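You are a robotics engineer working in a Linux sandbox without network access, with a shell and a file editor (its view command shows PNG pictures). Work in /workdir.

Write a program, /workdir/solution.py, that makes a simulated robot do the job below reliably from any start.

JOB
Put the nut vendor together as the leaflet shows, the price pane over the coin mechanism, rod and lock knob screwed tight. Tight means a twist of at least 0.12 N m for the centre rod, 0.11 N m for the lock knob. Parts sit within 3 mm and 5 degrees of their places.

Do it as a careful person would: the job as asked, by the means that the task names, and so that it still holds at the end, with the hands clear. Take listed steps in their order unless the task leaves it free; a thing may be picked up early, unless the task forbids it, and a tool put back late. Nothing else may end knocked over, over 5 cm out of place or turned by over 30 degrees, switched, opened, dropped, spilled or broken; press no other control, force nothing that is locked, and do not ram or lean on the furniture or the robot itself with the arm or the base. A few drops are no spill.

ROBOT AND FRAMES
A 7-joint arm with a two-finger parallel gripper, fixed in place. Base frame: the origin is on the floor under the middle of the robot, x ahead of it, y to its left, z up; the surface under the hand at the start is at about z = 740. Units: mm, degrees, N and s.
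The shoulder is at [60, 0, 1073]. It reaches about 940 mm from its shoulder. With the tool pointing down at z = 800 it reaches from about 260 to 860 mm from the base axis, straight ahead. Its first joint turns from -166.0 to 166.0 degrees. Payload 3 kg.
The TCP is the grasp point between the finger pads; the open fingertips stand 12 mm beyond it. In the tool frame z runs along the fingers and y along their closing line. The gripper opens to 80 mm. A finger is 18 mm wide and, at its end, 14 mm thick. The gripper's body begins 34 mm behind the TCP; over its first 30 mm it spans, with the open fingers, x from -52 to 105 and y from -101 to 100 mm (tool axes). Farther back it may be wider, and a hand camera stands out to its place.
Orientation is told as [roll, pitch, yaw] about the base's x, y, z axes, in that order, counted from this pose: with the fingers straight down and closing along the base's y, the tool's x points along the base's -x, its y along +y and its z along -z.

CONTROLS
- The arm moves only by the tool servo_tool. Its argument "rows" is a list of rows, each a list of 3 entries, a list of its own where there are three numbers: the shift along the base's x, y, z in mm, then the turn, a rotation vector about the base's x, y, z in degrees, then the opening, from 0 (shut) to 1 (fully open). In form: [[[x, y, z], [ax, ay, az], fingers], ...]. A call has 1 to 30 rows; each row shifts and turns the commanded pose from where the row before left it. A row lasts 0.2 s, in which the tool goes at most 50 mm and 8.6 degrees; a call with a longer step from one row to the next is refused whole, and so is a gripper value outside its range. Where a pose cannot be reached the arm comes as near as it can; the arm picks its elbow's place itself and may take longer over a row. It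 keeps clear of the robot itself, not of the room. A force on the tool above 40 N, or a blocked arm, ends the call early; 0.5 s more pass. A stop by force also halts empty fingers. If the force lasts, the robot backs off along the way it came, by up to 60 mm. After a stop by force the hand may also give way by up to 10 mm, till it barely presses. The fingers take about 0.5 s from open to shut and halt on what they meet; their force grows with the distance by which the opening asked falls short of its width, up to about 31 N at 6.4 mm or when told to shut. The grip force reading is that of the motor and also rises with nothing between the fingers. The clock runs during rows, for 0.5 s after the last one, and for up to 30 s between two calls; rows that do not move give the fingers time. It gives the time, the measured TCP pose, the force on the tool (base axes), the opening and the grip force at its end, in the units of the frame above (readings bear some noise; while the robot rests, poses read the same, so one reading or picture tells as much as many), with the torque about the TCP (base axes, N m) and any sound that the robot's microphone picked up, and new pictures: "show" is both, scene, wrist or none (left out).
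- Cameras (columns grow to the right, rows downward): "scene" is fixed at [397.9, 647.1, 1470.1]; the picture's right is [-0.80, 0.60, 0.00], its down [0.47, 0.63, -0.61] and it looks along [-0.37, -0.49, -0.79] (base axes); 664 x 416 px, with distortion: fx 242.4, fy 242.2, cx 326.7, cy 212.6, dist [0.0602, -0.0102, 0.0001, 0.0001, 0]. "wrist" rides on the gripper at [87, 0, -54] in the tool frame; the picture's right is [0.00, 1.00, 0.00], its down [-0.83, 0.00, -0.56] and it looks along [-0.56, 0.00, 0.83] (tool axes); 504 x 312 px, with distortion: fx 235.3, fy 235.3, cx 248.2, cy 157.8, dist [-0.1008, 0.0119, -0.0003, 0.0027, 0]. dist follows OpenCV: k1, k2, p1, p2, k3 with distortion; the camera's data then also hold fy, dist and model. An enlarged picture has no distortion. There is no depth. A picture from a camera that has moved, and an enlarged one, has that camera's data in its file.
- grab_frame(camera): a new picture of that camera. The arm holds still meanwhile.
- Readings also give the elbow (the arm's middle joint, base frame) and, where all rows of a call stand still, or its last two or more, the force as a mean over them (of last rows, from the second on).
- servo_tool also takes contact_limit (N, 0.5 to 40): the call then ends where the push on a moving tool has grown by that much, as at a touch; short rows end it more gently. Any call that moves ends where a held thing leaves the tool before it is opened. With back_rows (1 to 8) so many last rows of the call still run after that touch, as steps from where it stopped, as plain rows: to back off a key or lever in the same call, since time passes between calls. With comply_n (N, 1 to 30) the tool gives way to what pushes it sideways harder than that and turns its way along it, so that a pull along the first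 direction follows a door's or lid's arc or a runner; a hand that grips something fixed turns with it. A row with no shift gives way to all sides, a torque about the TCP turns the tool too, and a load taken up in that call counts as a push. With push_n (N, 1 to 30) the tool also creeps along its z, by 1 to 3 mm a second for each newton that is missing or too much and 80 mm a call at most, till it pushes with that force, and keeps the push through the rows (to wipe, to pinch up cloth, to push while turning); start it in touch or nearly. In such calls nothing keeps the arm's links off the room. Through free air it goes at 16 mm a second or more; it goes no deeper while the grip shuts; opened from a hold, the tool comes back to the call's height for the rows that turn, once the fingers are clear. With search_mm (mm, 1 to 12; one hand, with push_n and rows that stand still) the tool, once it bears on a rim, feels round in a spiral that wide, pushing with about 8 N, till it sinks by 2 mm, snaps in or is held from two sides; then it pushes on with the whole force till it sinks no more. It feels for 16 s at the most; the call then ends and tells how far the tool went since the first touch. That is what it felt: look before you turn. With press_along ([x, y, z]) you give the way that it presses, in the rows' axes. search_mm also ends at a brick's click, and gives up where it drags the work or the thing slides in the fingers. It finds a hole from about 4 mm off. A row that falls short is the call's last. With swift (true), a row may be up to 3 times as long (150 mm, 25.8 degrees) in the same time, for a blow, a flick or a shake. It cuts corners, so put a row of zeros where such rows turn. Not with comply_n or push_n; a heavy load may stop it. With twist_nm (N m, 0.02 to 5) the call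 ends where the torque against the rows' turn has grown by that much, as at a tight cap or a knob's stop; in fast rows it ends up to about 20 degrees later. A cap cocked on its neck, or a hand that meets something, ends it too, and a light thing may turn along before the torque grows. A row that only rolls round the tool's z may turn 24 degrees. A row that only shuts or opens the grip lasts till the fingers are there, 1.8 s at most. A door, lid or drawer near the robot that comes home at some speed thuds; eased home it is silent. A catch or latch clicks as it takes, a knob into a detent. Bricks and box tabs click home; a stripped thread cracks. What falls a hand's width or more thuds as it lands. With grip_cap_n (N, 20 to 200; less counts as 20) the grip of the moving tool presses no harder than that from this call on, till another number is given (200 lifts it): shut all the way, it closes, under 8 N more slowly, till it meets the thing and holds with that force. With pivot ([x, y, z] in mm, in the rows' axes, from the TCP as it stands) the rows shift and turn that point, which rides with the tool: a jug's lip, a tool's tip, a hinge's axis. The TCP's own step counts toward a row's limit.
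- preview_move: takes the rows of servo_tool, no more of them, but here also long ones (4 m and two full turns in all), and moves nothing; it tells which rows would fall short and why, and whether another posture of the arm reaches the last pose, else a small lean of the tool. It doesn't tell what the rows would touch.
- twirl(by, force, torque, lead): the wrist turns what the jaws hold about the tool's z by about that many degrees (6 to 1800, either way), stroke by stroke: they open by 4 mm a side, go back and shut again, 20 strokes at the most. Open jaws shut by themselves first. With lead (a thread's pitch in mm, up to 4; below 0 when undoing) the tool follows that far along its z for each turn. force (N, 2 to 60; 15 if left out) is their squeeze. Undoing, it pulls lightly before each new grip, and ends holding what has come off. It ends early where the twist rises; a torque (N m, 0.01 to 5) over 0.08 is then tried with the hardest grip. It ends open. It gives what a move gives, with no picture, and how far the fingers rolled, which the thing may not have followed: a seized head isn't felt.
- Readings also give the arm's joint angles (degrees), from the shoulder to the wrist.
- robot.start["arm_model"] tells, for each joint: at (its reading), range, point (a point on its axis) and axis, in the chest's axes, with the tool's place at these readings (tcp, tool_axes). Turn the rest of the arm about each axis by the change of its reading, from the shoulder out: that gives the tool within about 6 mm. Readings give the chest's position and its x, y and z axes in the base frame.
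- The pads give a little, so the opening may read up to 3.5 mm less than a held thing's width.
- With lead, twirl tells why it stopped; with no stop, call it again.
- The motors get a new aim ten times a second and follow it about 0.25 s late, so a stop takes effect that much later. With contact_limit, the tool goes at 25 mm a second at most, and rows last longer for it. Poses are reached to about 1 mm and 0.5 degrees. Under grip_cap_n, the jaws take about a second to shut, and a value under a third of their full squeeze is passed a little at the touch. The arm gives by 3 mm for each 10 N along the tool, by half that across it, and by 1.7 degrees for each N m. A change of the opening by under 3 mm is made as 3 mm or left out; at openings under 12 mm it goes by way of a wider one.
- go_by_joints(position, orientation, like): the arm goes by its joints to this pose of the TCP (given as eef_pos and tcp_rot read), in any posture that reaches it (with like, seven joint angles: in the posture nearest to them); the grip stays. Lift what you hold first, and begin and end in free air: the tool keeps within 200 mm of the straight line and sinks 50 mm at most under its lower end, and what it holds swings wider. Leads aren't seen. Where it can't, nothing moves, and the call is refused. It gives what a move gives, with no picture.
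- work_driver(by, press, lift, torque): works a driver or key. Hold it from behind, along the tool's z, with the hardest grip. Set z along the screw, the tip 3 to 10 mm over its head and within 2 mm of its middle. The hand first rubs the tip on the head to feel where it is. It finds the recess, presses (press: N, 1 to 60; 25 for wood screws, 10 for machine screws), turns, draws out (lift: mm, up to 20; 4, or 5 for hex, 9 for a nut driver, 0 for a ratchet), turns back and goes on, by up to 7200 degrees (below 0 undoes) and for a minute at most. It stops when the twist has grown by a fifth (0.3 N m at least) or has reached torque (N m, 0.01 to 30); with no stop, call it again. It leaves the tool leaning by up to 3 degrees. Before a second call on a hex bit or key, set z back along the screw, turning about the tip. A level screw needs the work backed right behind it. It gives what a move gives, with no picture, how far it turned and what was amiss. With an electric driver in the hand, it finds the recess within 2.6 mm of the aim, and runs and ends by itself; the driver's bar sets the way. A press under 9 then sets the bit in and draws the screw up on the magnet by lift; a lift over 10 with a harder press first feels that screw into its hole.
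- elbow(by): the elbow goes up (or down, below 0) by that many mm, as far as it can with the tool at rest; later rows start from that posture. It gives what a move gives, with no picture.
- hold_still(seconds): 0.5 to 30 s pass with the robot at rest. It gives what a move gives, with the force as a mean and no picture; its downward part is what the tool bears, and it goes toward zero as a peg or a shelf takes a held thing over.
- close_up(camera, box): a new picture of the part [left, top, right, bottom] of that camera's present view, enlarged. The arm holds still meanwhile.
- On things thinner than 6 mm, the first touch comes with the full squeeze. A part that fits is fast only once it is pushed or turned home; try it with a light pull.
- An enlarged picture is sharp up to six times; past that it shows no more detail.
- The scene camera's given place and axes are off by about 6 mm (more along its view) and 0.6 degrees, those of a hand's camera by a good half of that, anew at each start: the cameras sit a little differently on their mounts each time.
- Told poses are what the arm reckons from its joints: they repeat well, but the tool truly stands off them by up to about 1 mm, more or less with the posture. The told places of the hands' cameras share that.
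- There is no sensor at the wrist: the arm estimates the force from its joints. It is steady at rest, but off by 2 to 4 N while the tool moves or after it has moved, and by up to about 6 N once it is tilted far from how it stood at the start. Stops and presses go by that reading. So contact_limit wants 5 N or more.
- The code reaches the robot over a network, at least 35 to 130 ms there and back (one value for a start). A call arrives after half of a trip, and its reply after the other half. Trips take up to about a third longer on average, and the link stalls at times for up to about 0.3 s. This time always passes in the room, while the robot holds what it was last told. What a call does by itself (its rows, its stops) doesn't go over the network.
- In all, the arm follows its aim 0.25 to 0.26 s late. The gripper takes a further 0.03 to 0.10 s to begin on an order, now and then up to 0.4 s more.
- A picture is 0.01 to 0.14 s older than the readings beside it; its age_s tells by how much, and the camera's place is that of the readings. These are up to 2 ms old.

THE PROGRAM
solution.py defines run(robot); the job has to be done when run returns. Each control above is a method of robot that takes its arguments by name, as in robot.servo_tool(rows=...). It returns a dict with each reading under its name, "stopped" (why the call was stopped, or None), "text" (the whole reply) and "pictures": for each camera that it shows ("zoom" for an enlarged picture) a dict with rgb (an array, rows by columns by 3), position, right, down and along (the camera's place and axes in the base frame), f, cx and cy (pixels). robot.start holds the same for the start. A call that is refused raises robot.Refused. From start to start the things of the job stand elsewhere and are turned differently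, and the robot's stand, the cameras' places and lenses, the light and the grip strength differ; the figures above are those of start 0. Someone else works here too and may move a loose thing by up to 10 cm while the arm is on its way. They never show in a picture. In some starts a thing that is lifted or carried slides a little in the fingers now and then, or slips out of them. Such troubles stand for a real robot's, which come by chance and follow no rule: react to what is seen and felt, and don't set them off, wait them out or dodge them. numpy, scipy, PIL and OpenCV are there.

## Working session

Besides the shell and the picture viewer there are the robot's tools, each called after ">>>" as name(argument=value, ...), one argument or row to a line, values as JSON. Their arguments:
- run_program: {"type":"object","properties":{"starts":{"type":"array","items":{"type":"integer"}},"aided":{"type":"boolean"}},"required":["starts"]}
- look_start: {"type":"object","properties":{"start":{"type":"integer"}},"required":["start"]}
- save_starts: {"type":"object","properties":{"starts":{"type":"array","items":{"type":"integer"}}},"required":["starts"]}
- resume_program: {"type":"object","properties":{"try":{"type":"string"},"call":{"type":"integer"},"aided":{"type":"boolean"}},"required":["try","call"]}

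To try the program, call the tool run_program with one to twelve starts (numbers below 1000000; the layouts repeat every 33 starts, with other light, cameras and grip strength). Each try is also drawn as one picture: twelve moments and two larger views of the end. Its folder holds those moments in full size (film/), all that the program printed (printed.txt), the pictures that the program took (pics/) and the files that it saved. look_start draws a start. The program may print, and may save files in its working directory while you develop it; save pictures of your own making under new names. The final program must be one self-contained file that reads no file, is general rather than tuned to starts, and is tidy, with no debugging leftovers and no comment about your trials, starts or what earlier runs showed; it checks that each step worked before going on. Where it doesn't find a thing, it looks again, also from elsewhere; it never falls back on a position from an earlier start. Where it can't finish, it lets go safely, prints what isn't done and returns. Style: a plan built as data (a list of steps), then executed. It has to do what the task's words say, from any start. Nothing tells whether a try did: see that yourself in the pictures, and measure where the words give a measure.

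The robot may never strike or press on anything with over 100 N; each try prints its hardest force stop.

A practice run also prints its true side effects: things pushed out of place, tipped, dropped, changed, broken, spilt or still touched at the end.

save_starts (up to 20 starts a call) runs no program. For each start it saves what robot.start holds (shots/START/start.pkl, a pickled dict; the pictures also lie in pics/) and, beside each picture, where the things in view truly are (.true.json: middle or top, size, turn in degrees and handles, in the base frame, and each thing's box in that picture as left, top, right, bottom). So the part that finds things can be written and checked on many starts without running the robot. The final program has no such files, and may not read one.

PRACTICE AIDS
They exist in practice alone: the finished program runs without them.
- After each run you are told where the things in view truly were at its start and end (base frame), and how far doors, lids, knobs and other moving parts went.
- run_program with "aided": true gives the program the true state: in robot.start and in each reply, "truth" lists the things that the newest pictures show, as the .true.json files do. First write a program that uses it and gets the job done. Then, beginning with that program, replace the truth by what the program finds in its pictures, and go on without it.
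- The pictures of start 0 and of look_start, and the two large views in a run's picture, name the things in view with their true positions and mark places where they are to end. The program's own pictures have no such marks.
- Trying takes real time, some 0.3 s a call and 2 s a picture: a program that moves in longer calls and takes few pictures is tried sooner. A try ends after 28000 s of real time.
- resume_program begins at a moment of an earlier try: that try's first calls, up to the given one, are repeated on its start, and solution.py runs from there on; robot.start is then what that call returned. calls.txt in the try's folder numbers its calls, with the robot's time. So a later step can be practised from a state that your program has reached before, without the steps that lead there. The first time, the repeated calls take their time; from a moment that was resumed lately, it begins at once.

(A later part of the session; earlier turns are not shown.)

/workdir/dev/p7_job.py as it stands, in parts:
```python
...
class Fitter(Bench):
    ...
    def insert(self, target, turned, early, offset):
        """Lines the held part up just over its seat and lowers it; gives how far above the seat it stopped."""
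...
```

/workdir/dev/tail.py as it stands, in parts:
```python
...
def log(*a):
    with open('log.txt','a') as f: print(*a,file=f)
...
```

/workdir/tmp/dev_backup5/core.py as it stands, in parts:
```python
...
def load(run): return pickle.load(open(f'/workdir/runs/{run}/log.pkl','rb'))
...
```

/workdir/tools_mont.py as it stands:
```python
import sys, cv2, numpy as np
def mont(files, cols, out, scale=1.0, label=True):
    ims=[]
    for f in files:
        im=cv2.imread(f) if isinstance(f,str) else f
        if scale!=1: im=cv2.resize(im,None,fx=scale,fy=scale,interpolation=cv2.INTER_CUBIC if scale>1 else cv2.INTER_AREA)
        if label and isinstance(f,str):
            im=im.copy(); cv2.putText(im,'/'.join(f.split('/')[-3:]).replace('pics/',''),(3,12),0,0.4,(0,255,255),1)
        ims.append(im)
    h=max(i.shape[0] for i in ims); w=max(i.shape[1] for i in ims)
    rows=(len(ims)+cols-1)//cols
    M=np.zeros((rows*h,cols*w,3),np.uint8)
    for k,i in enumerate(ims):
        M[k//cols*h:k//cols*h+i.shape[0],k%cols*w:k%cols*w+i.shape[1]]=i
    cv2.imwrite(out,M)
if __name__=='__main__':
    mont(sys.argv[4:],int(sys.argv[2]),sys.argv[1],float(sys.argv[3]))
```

View /workdir/tmp/panes.png

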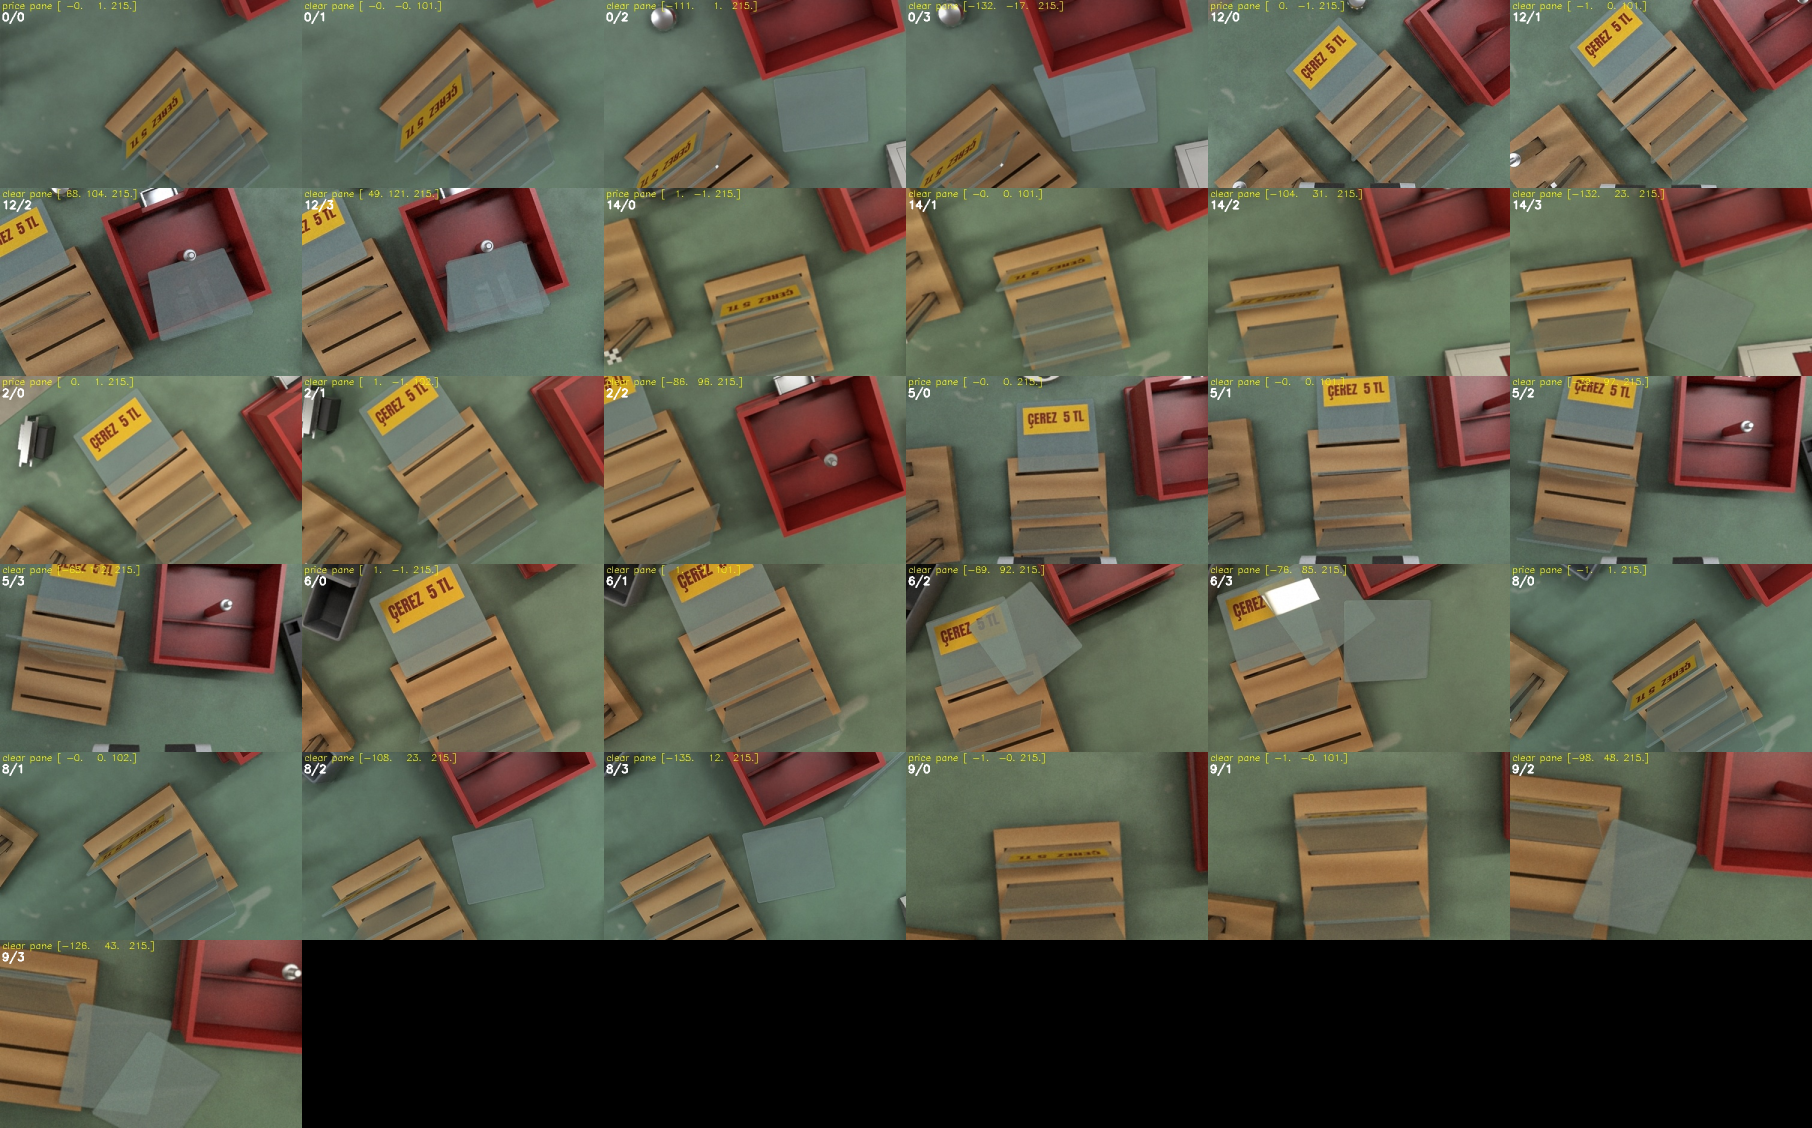

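View /workdir/tmp/long.png

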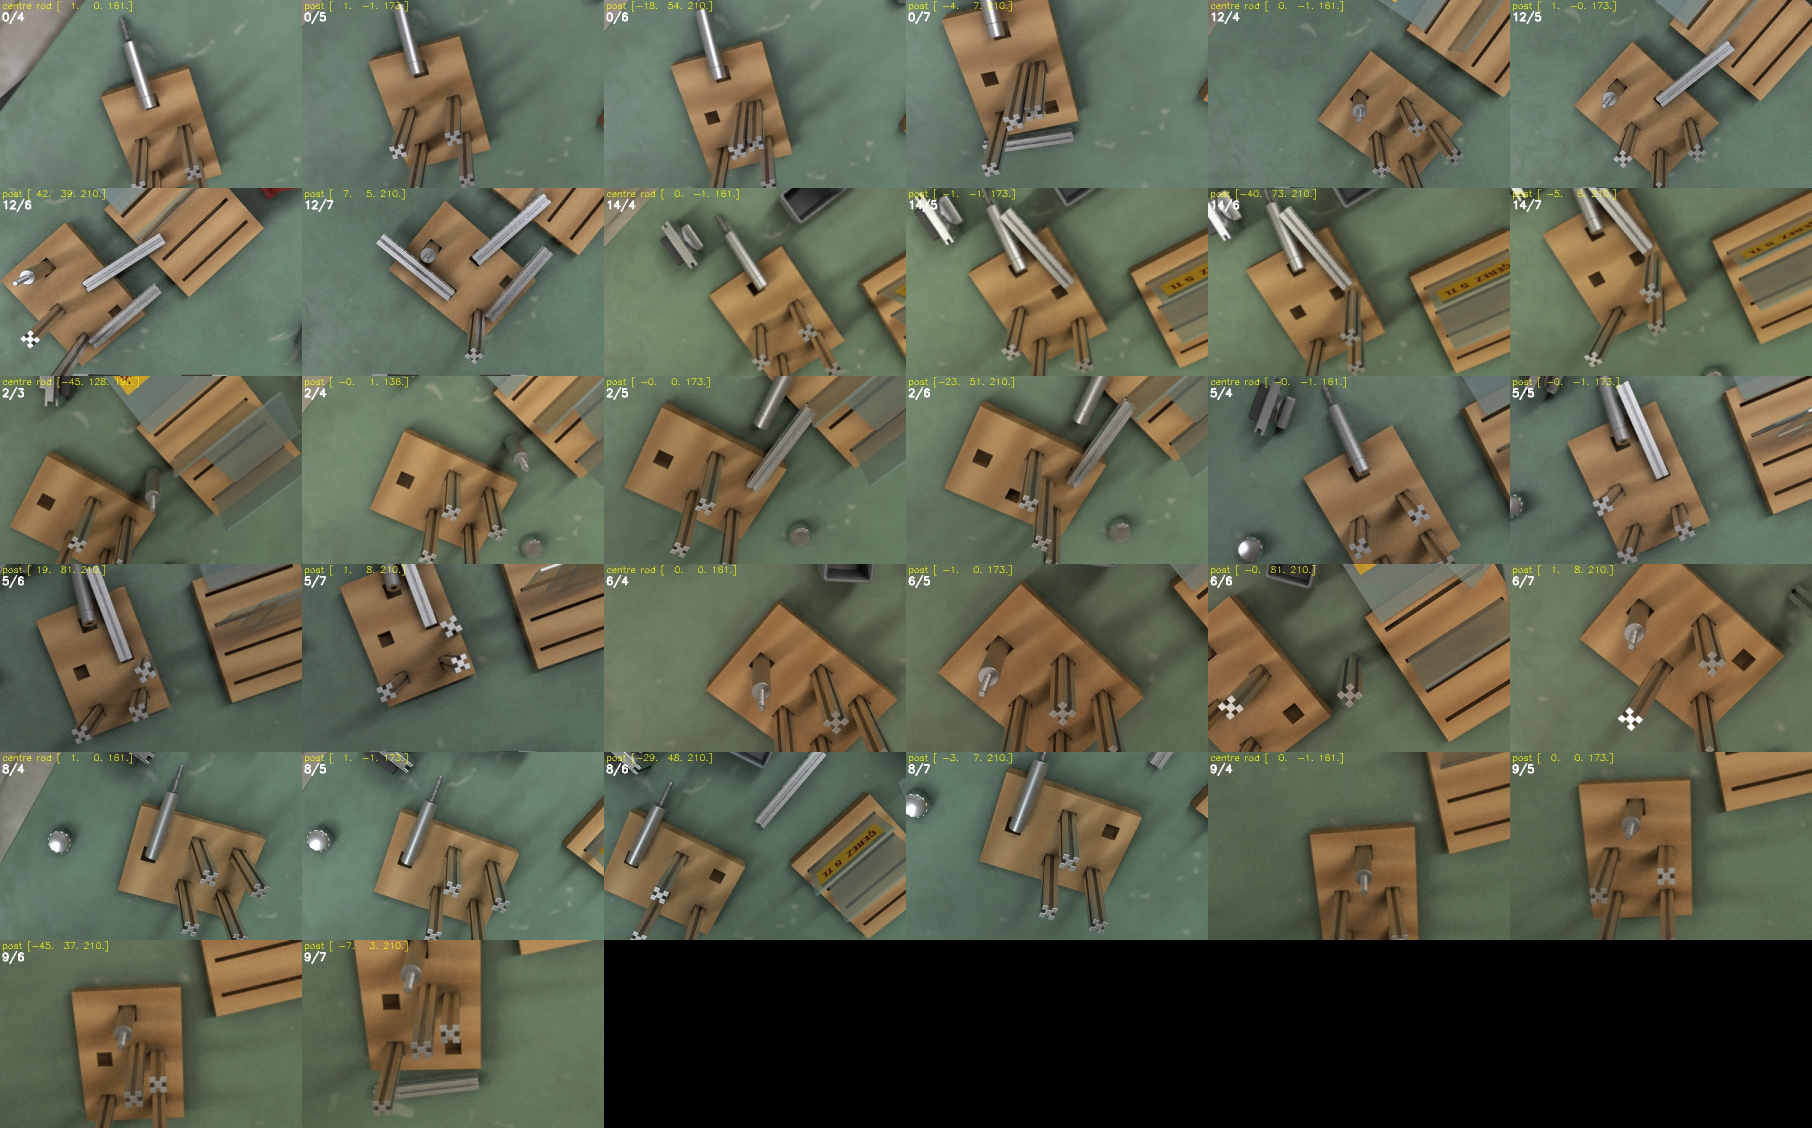

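View /workdir/tmp/small.png

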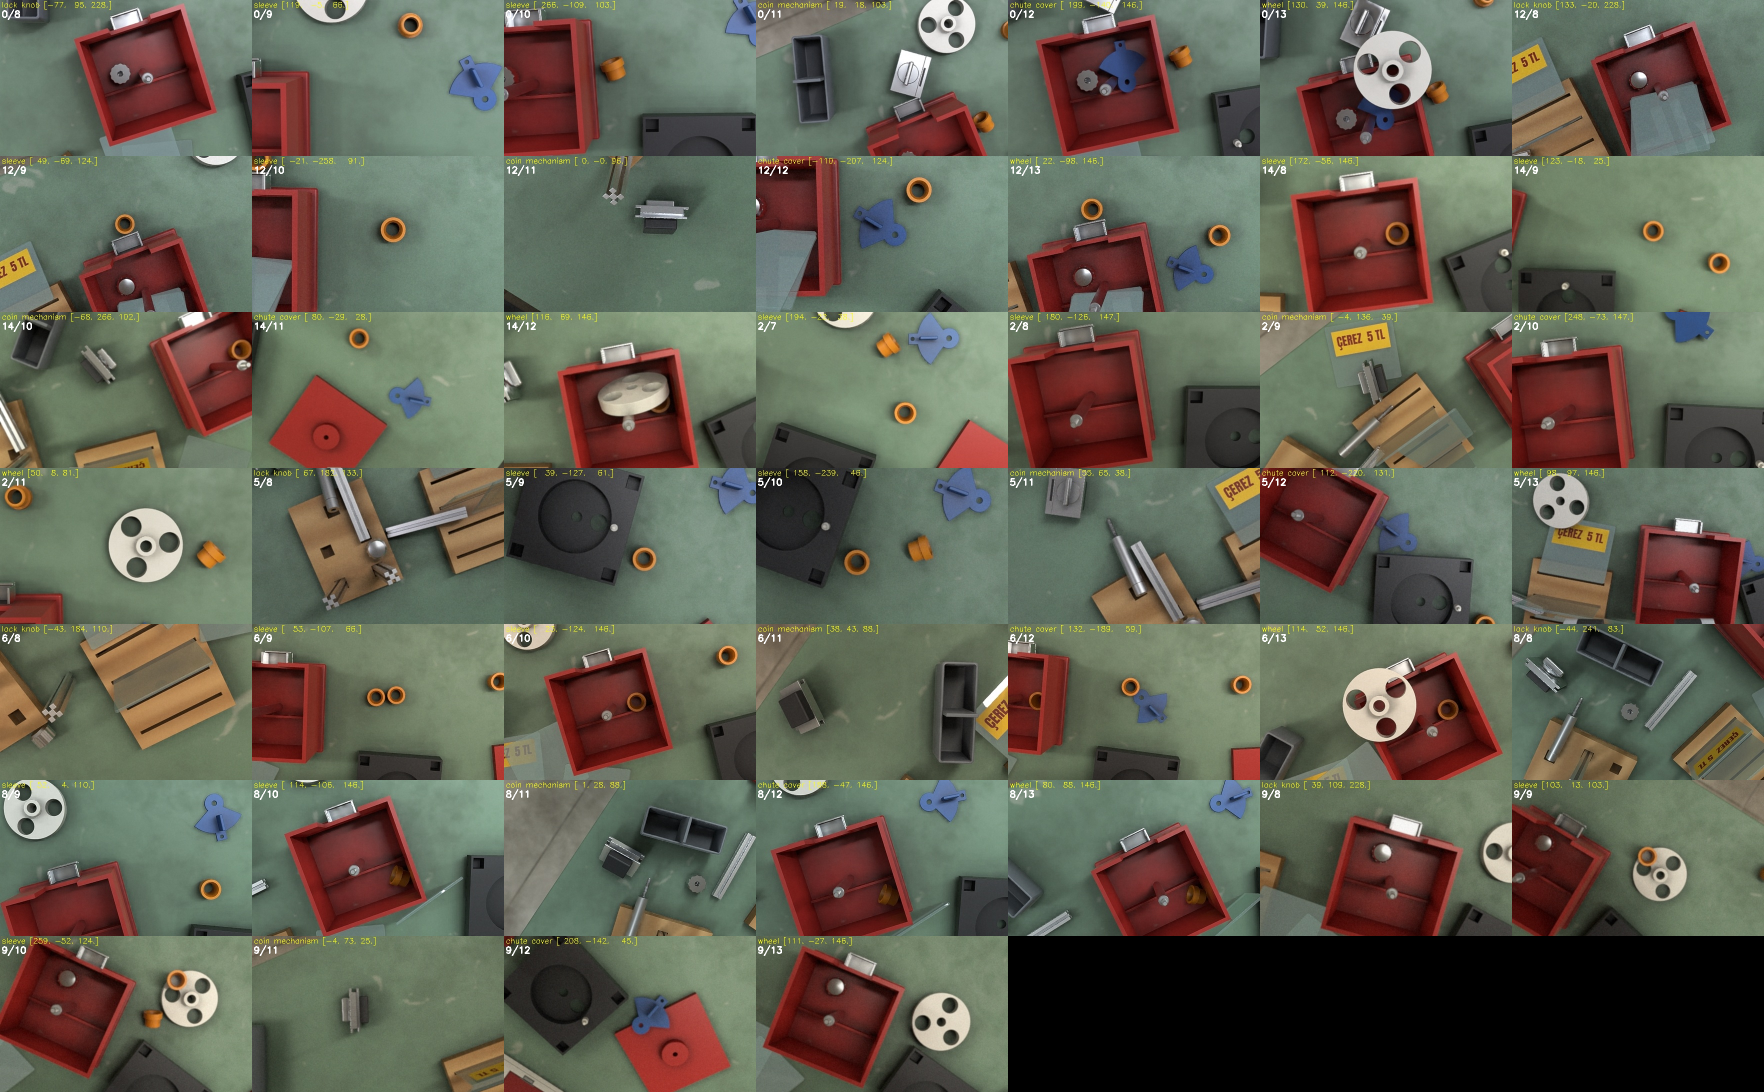

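```bash
cd /workdir && cp -r dev tmp/dev_backup6; python3 - <<'E'
import cv2,glob,pickle,numpy as np,sys
sys.path.insert(0,'.')
from tools_mont import mont
fs=[]
def crop(s,k,cx,cy,h=50):
    r=pickle.load(open(f'runs/040_start{s}/drops.pkl','rb'))[k]; im=r['views'][1][0]['rgb'][:,:,::-1]
    cx,cy=int(cx*2),int(cy*2); x0=np.clip(cx-h,0,504-2*h); y0=np.clip(cy-h,0,313-2*h)
    o=cv2.resize(np.ascontiguousarray(im[y0:y0+2*h,x0:x0+2*h]),(330,330),interpolation=cv2.INTER_CUBIC); cv2.putText(o,f'{s}/{k}',(3,16),0,0.6,(0,255,255),1); fs.append(o)
crop(0,11,155,75); crop(12,11,157,58); crop(8,11,118,77); crop(6,11,45,82); crop(5,11,57,30); crop(14,10,98,52)
crop(0,8,120,74,30); crop(8,8,118,87,30); crop(6,8,45,113,30); crop(0,10,108,68,30); crop(2,11,210,86,30); crop(5,10,164,80,30)
for n in (535,):
    pass
L=[]
with open('runs/039_start43/log.pkl','rb') as f:
    try:
        while True: L.append(pickle.load(f))
    except EOFError: pass
K=[d for d in L if d['by']=='inspect' and d['n']>530]
for d in K[:22:4]:
    im=d['pic']['rgb'][:,:,::-1]; fs.append(cv2.resize(np.ascontiguousarray(im[76:236,172:332]),(330,330),interpolation=cv2.INTER_CUBIC))
mont(fs,6,'tmp/m.png',0.9)
E
```

```text
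(no output)
```

View /workdir/tmp/m.png

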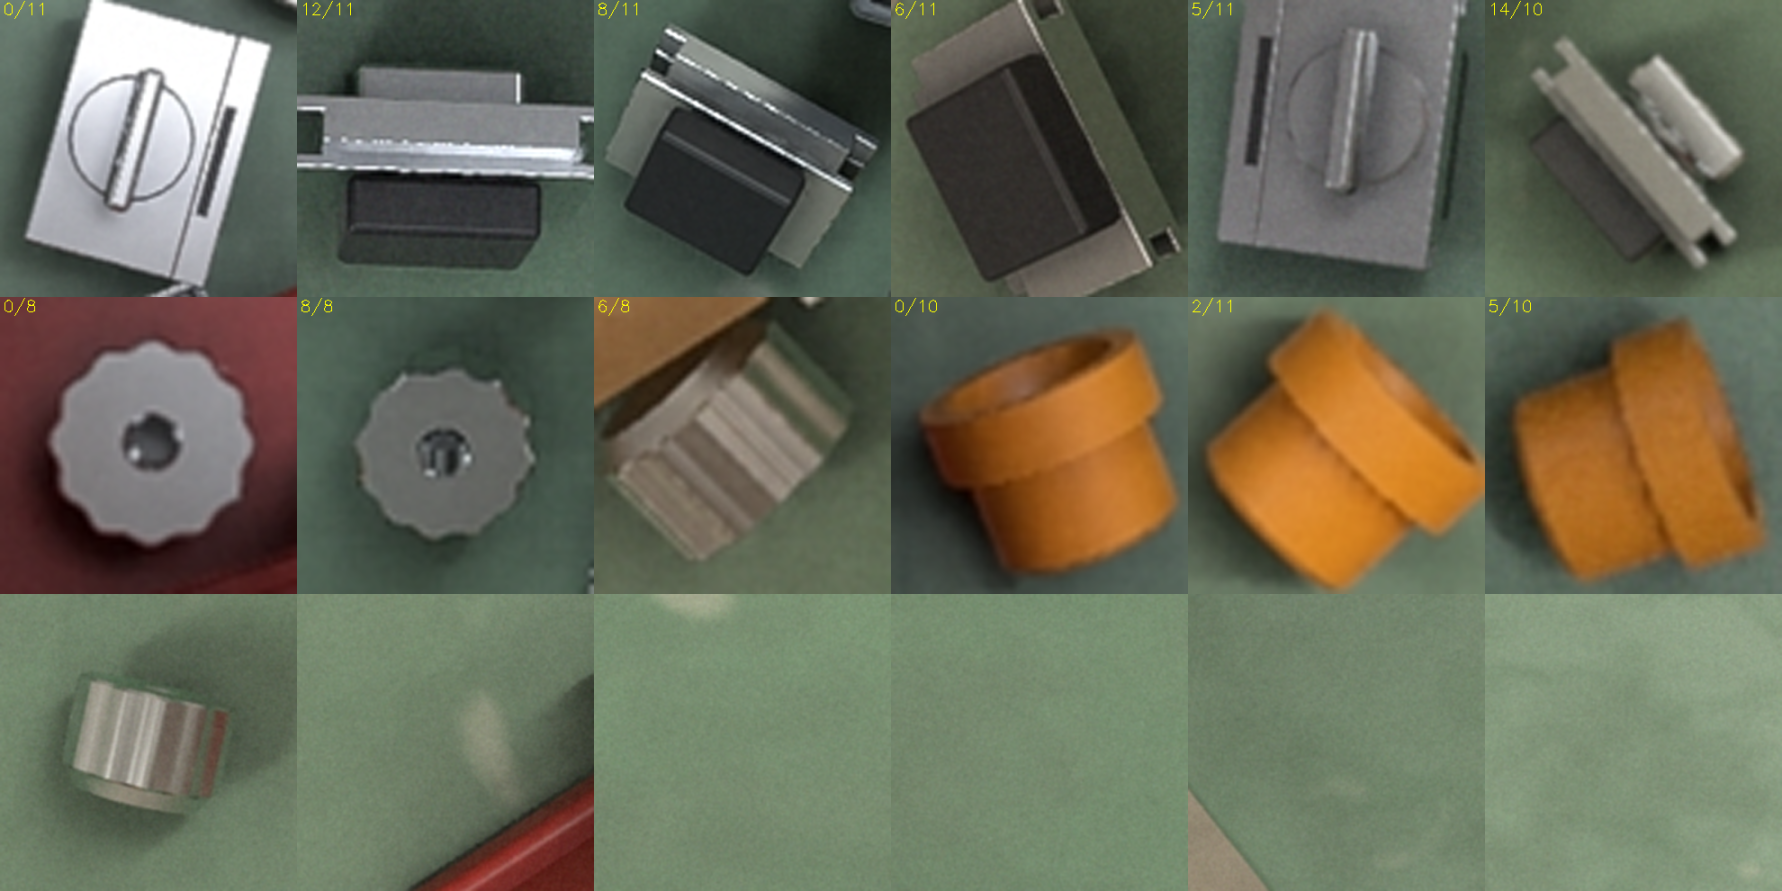

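```bash
cd /workdir && ls && wc -l dev/*.py && cat build.sh
```

```text
__pycache__
build.sh
dev
last.txt
pics
resume.txt
runs
sheet.sh
shots
solution.py
start0
tmp
tools_mont.py
    37 dev/cal.py
   106 dev/core.py
    27 dev/dry.py
    38 dev/mk.py
    10 dev/off.py
   205 dev/p1_geom.py
   208 dev/p2_vision.py
   128 dev/p3_parts.py
   213 dev/p4_arm.py
   434 dev/p5_bench.py
   147 dev/p6_grasp.py
   496 dev/p7_job.py
    35 dev/synth.py
    14 dev/t_cal.py
    32 dev/t_drop.py
    17 dev/t_job.py
    11 dev/t_pane.py
     6 dev/t_stock.py
    12 dev/t_tight.py
    16 dev/t_x.py
   118 dev/tail.py
    12 dev/vl.py
    42 dev/xl.py
  2364 total
#!/bin/bash
# build.sh [test file]: dev build; build.sh final: clean build
cd /workdir/dev
if [ "$1" = final ]; then cat p[0-9]_*.py > ../solution.py; else cat p[0-9]_*.py tail.py $@ > ../solution.py; fi
python3 -m py_compile ../solution.py
```

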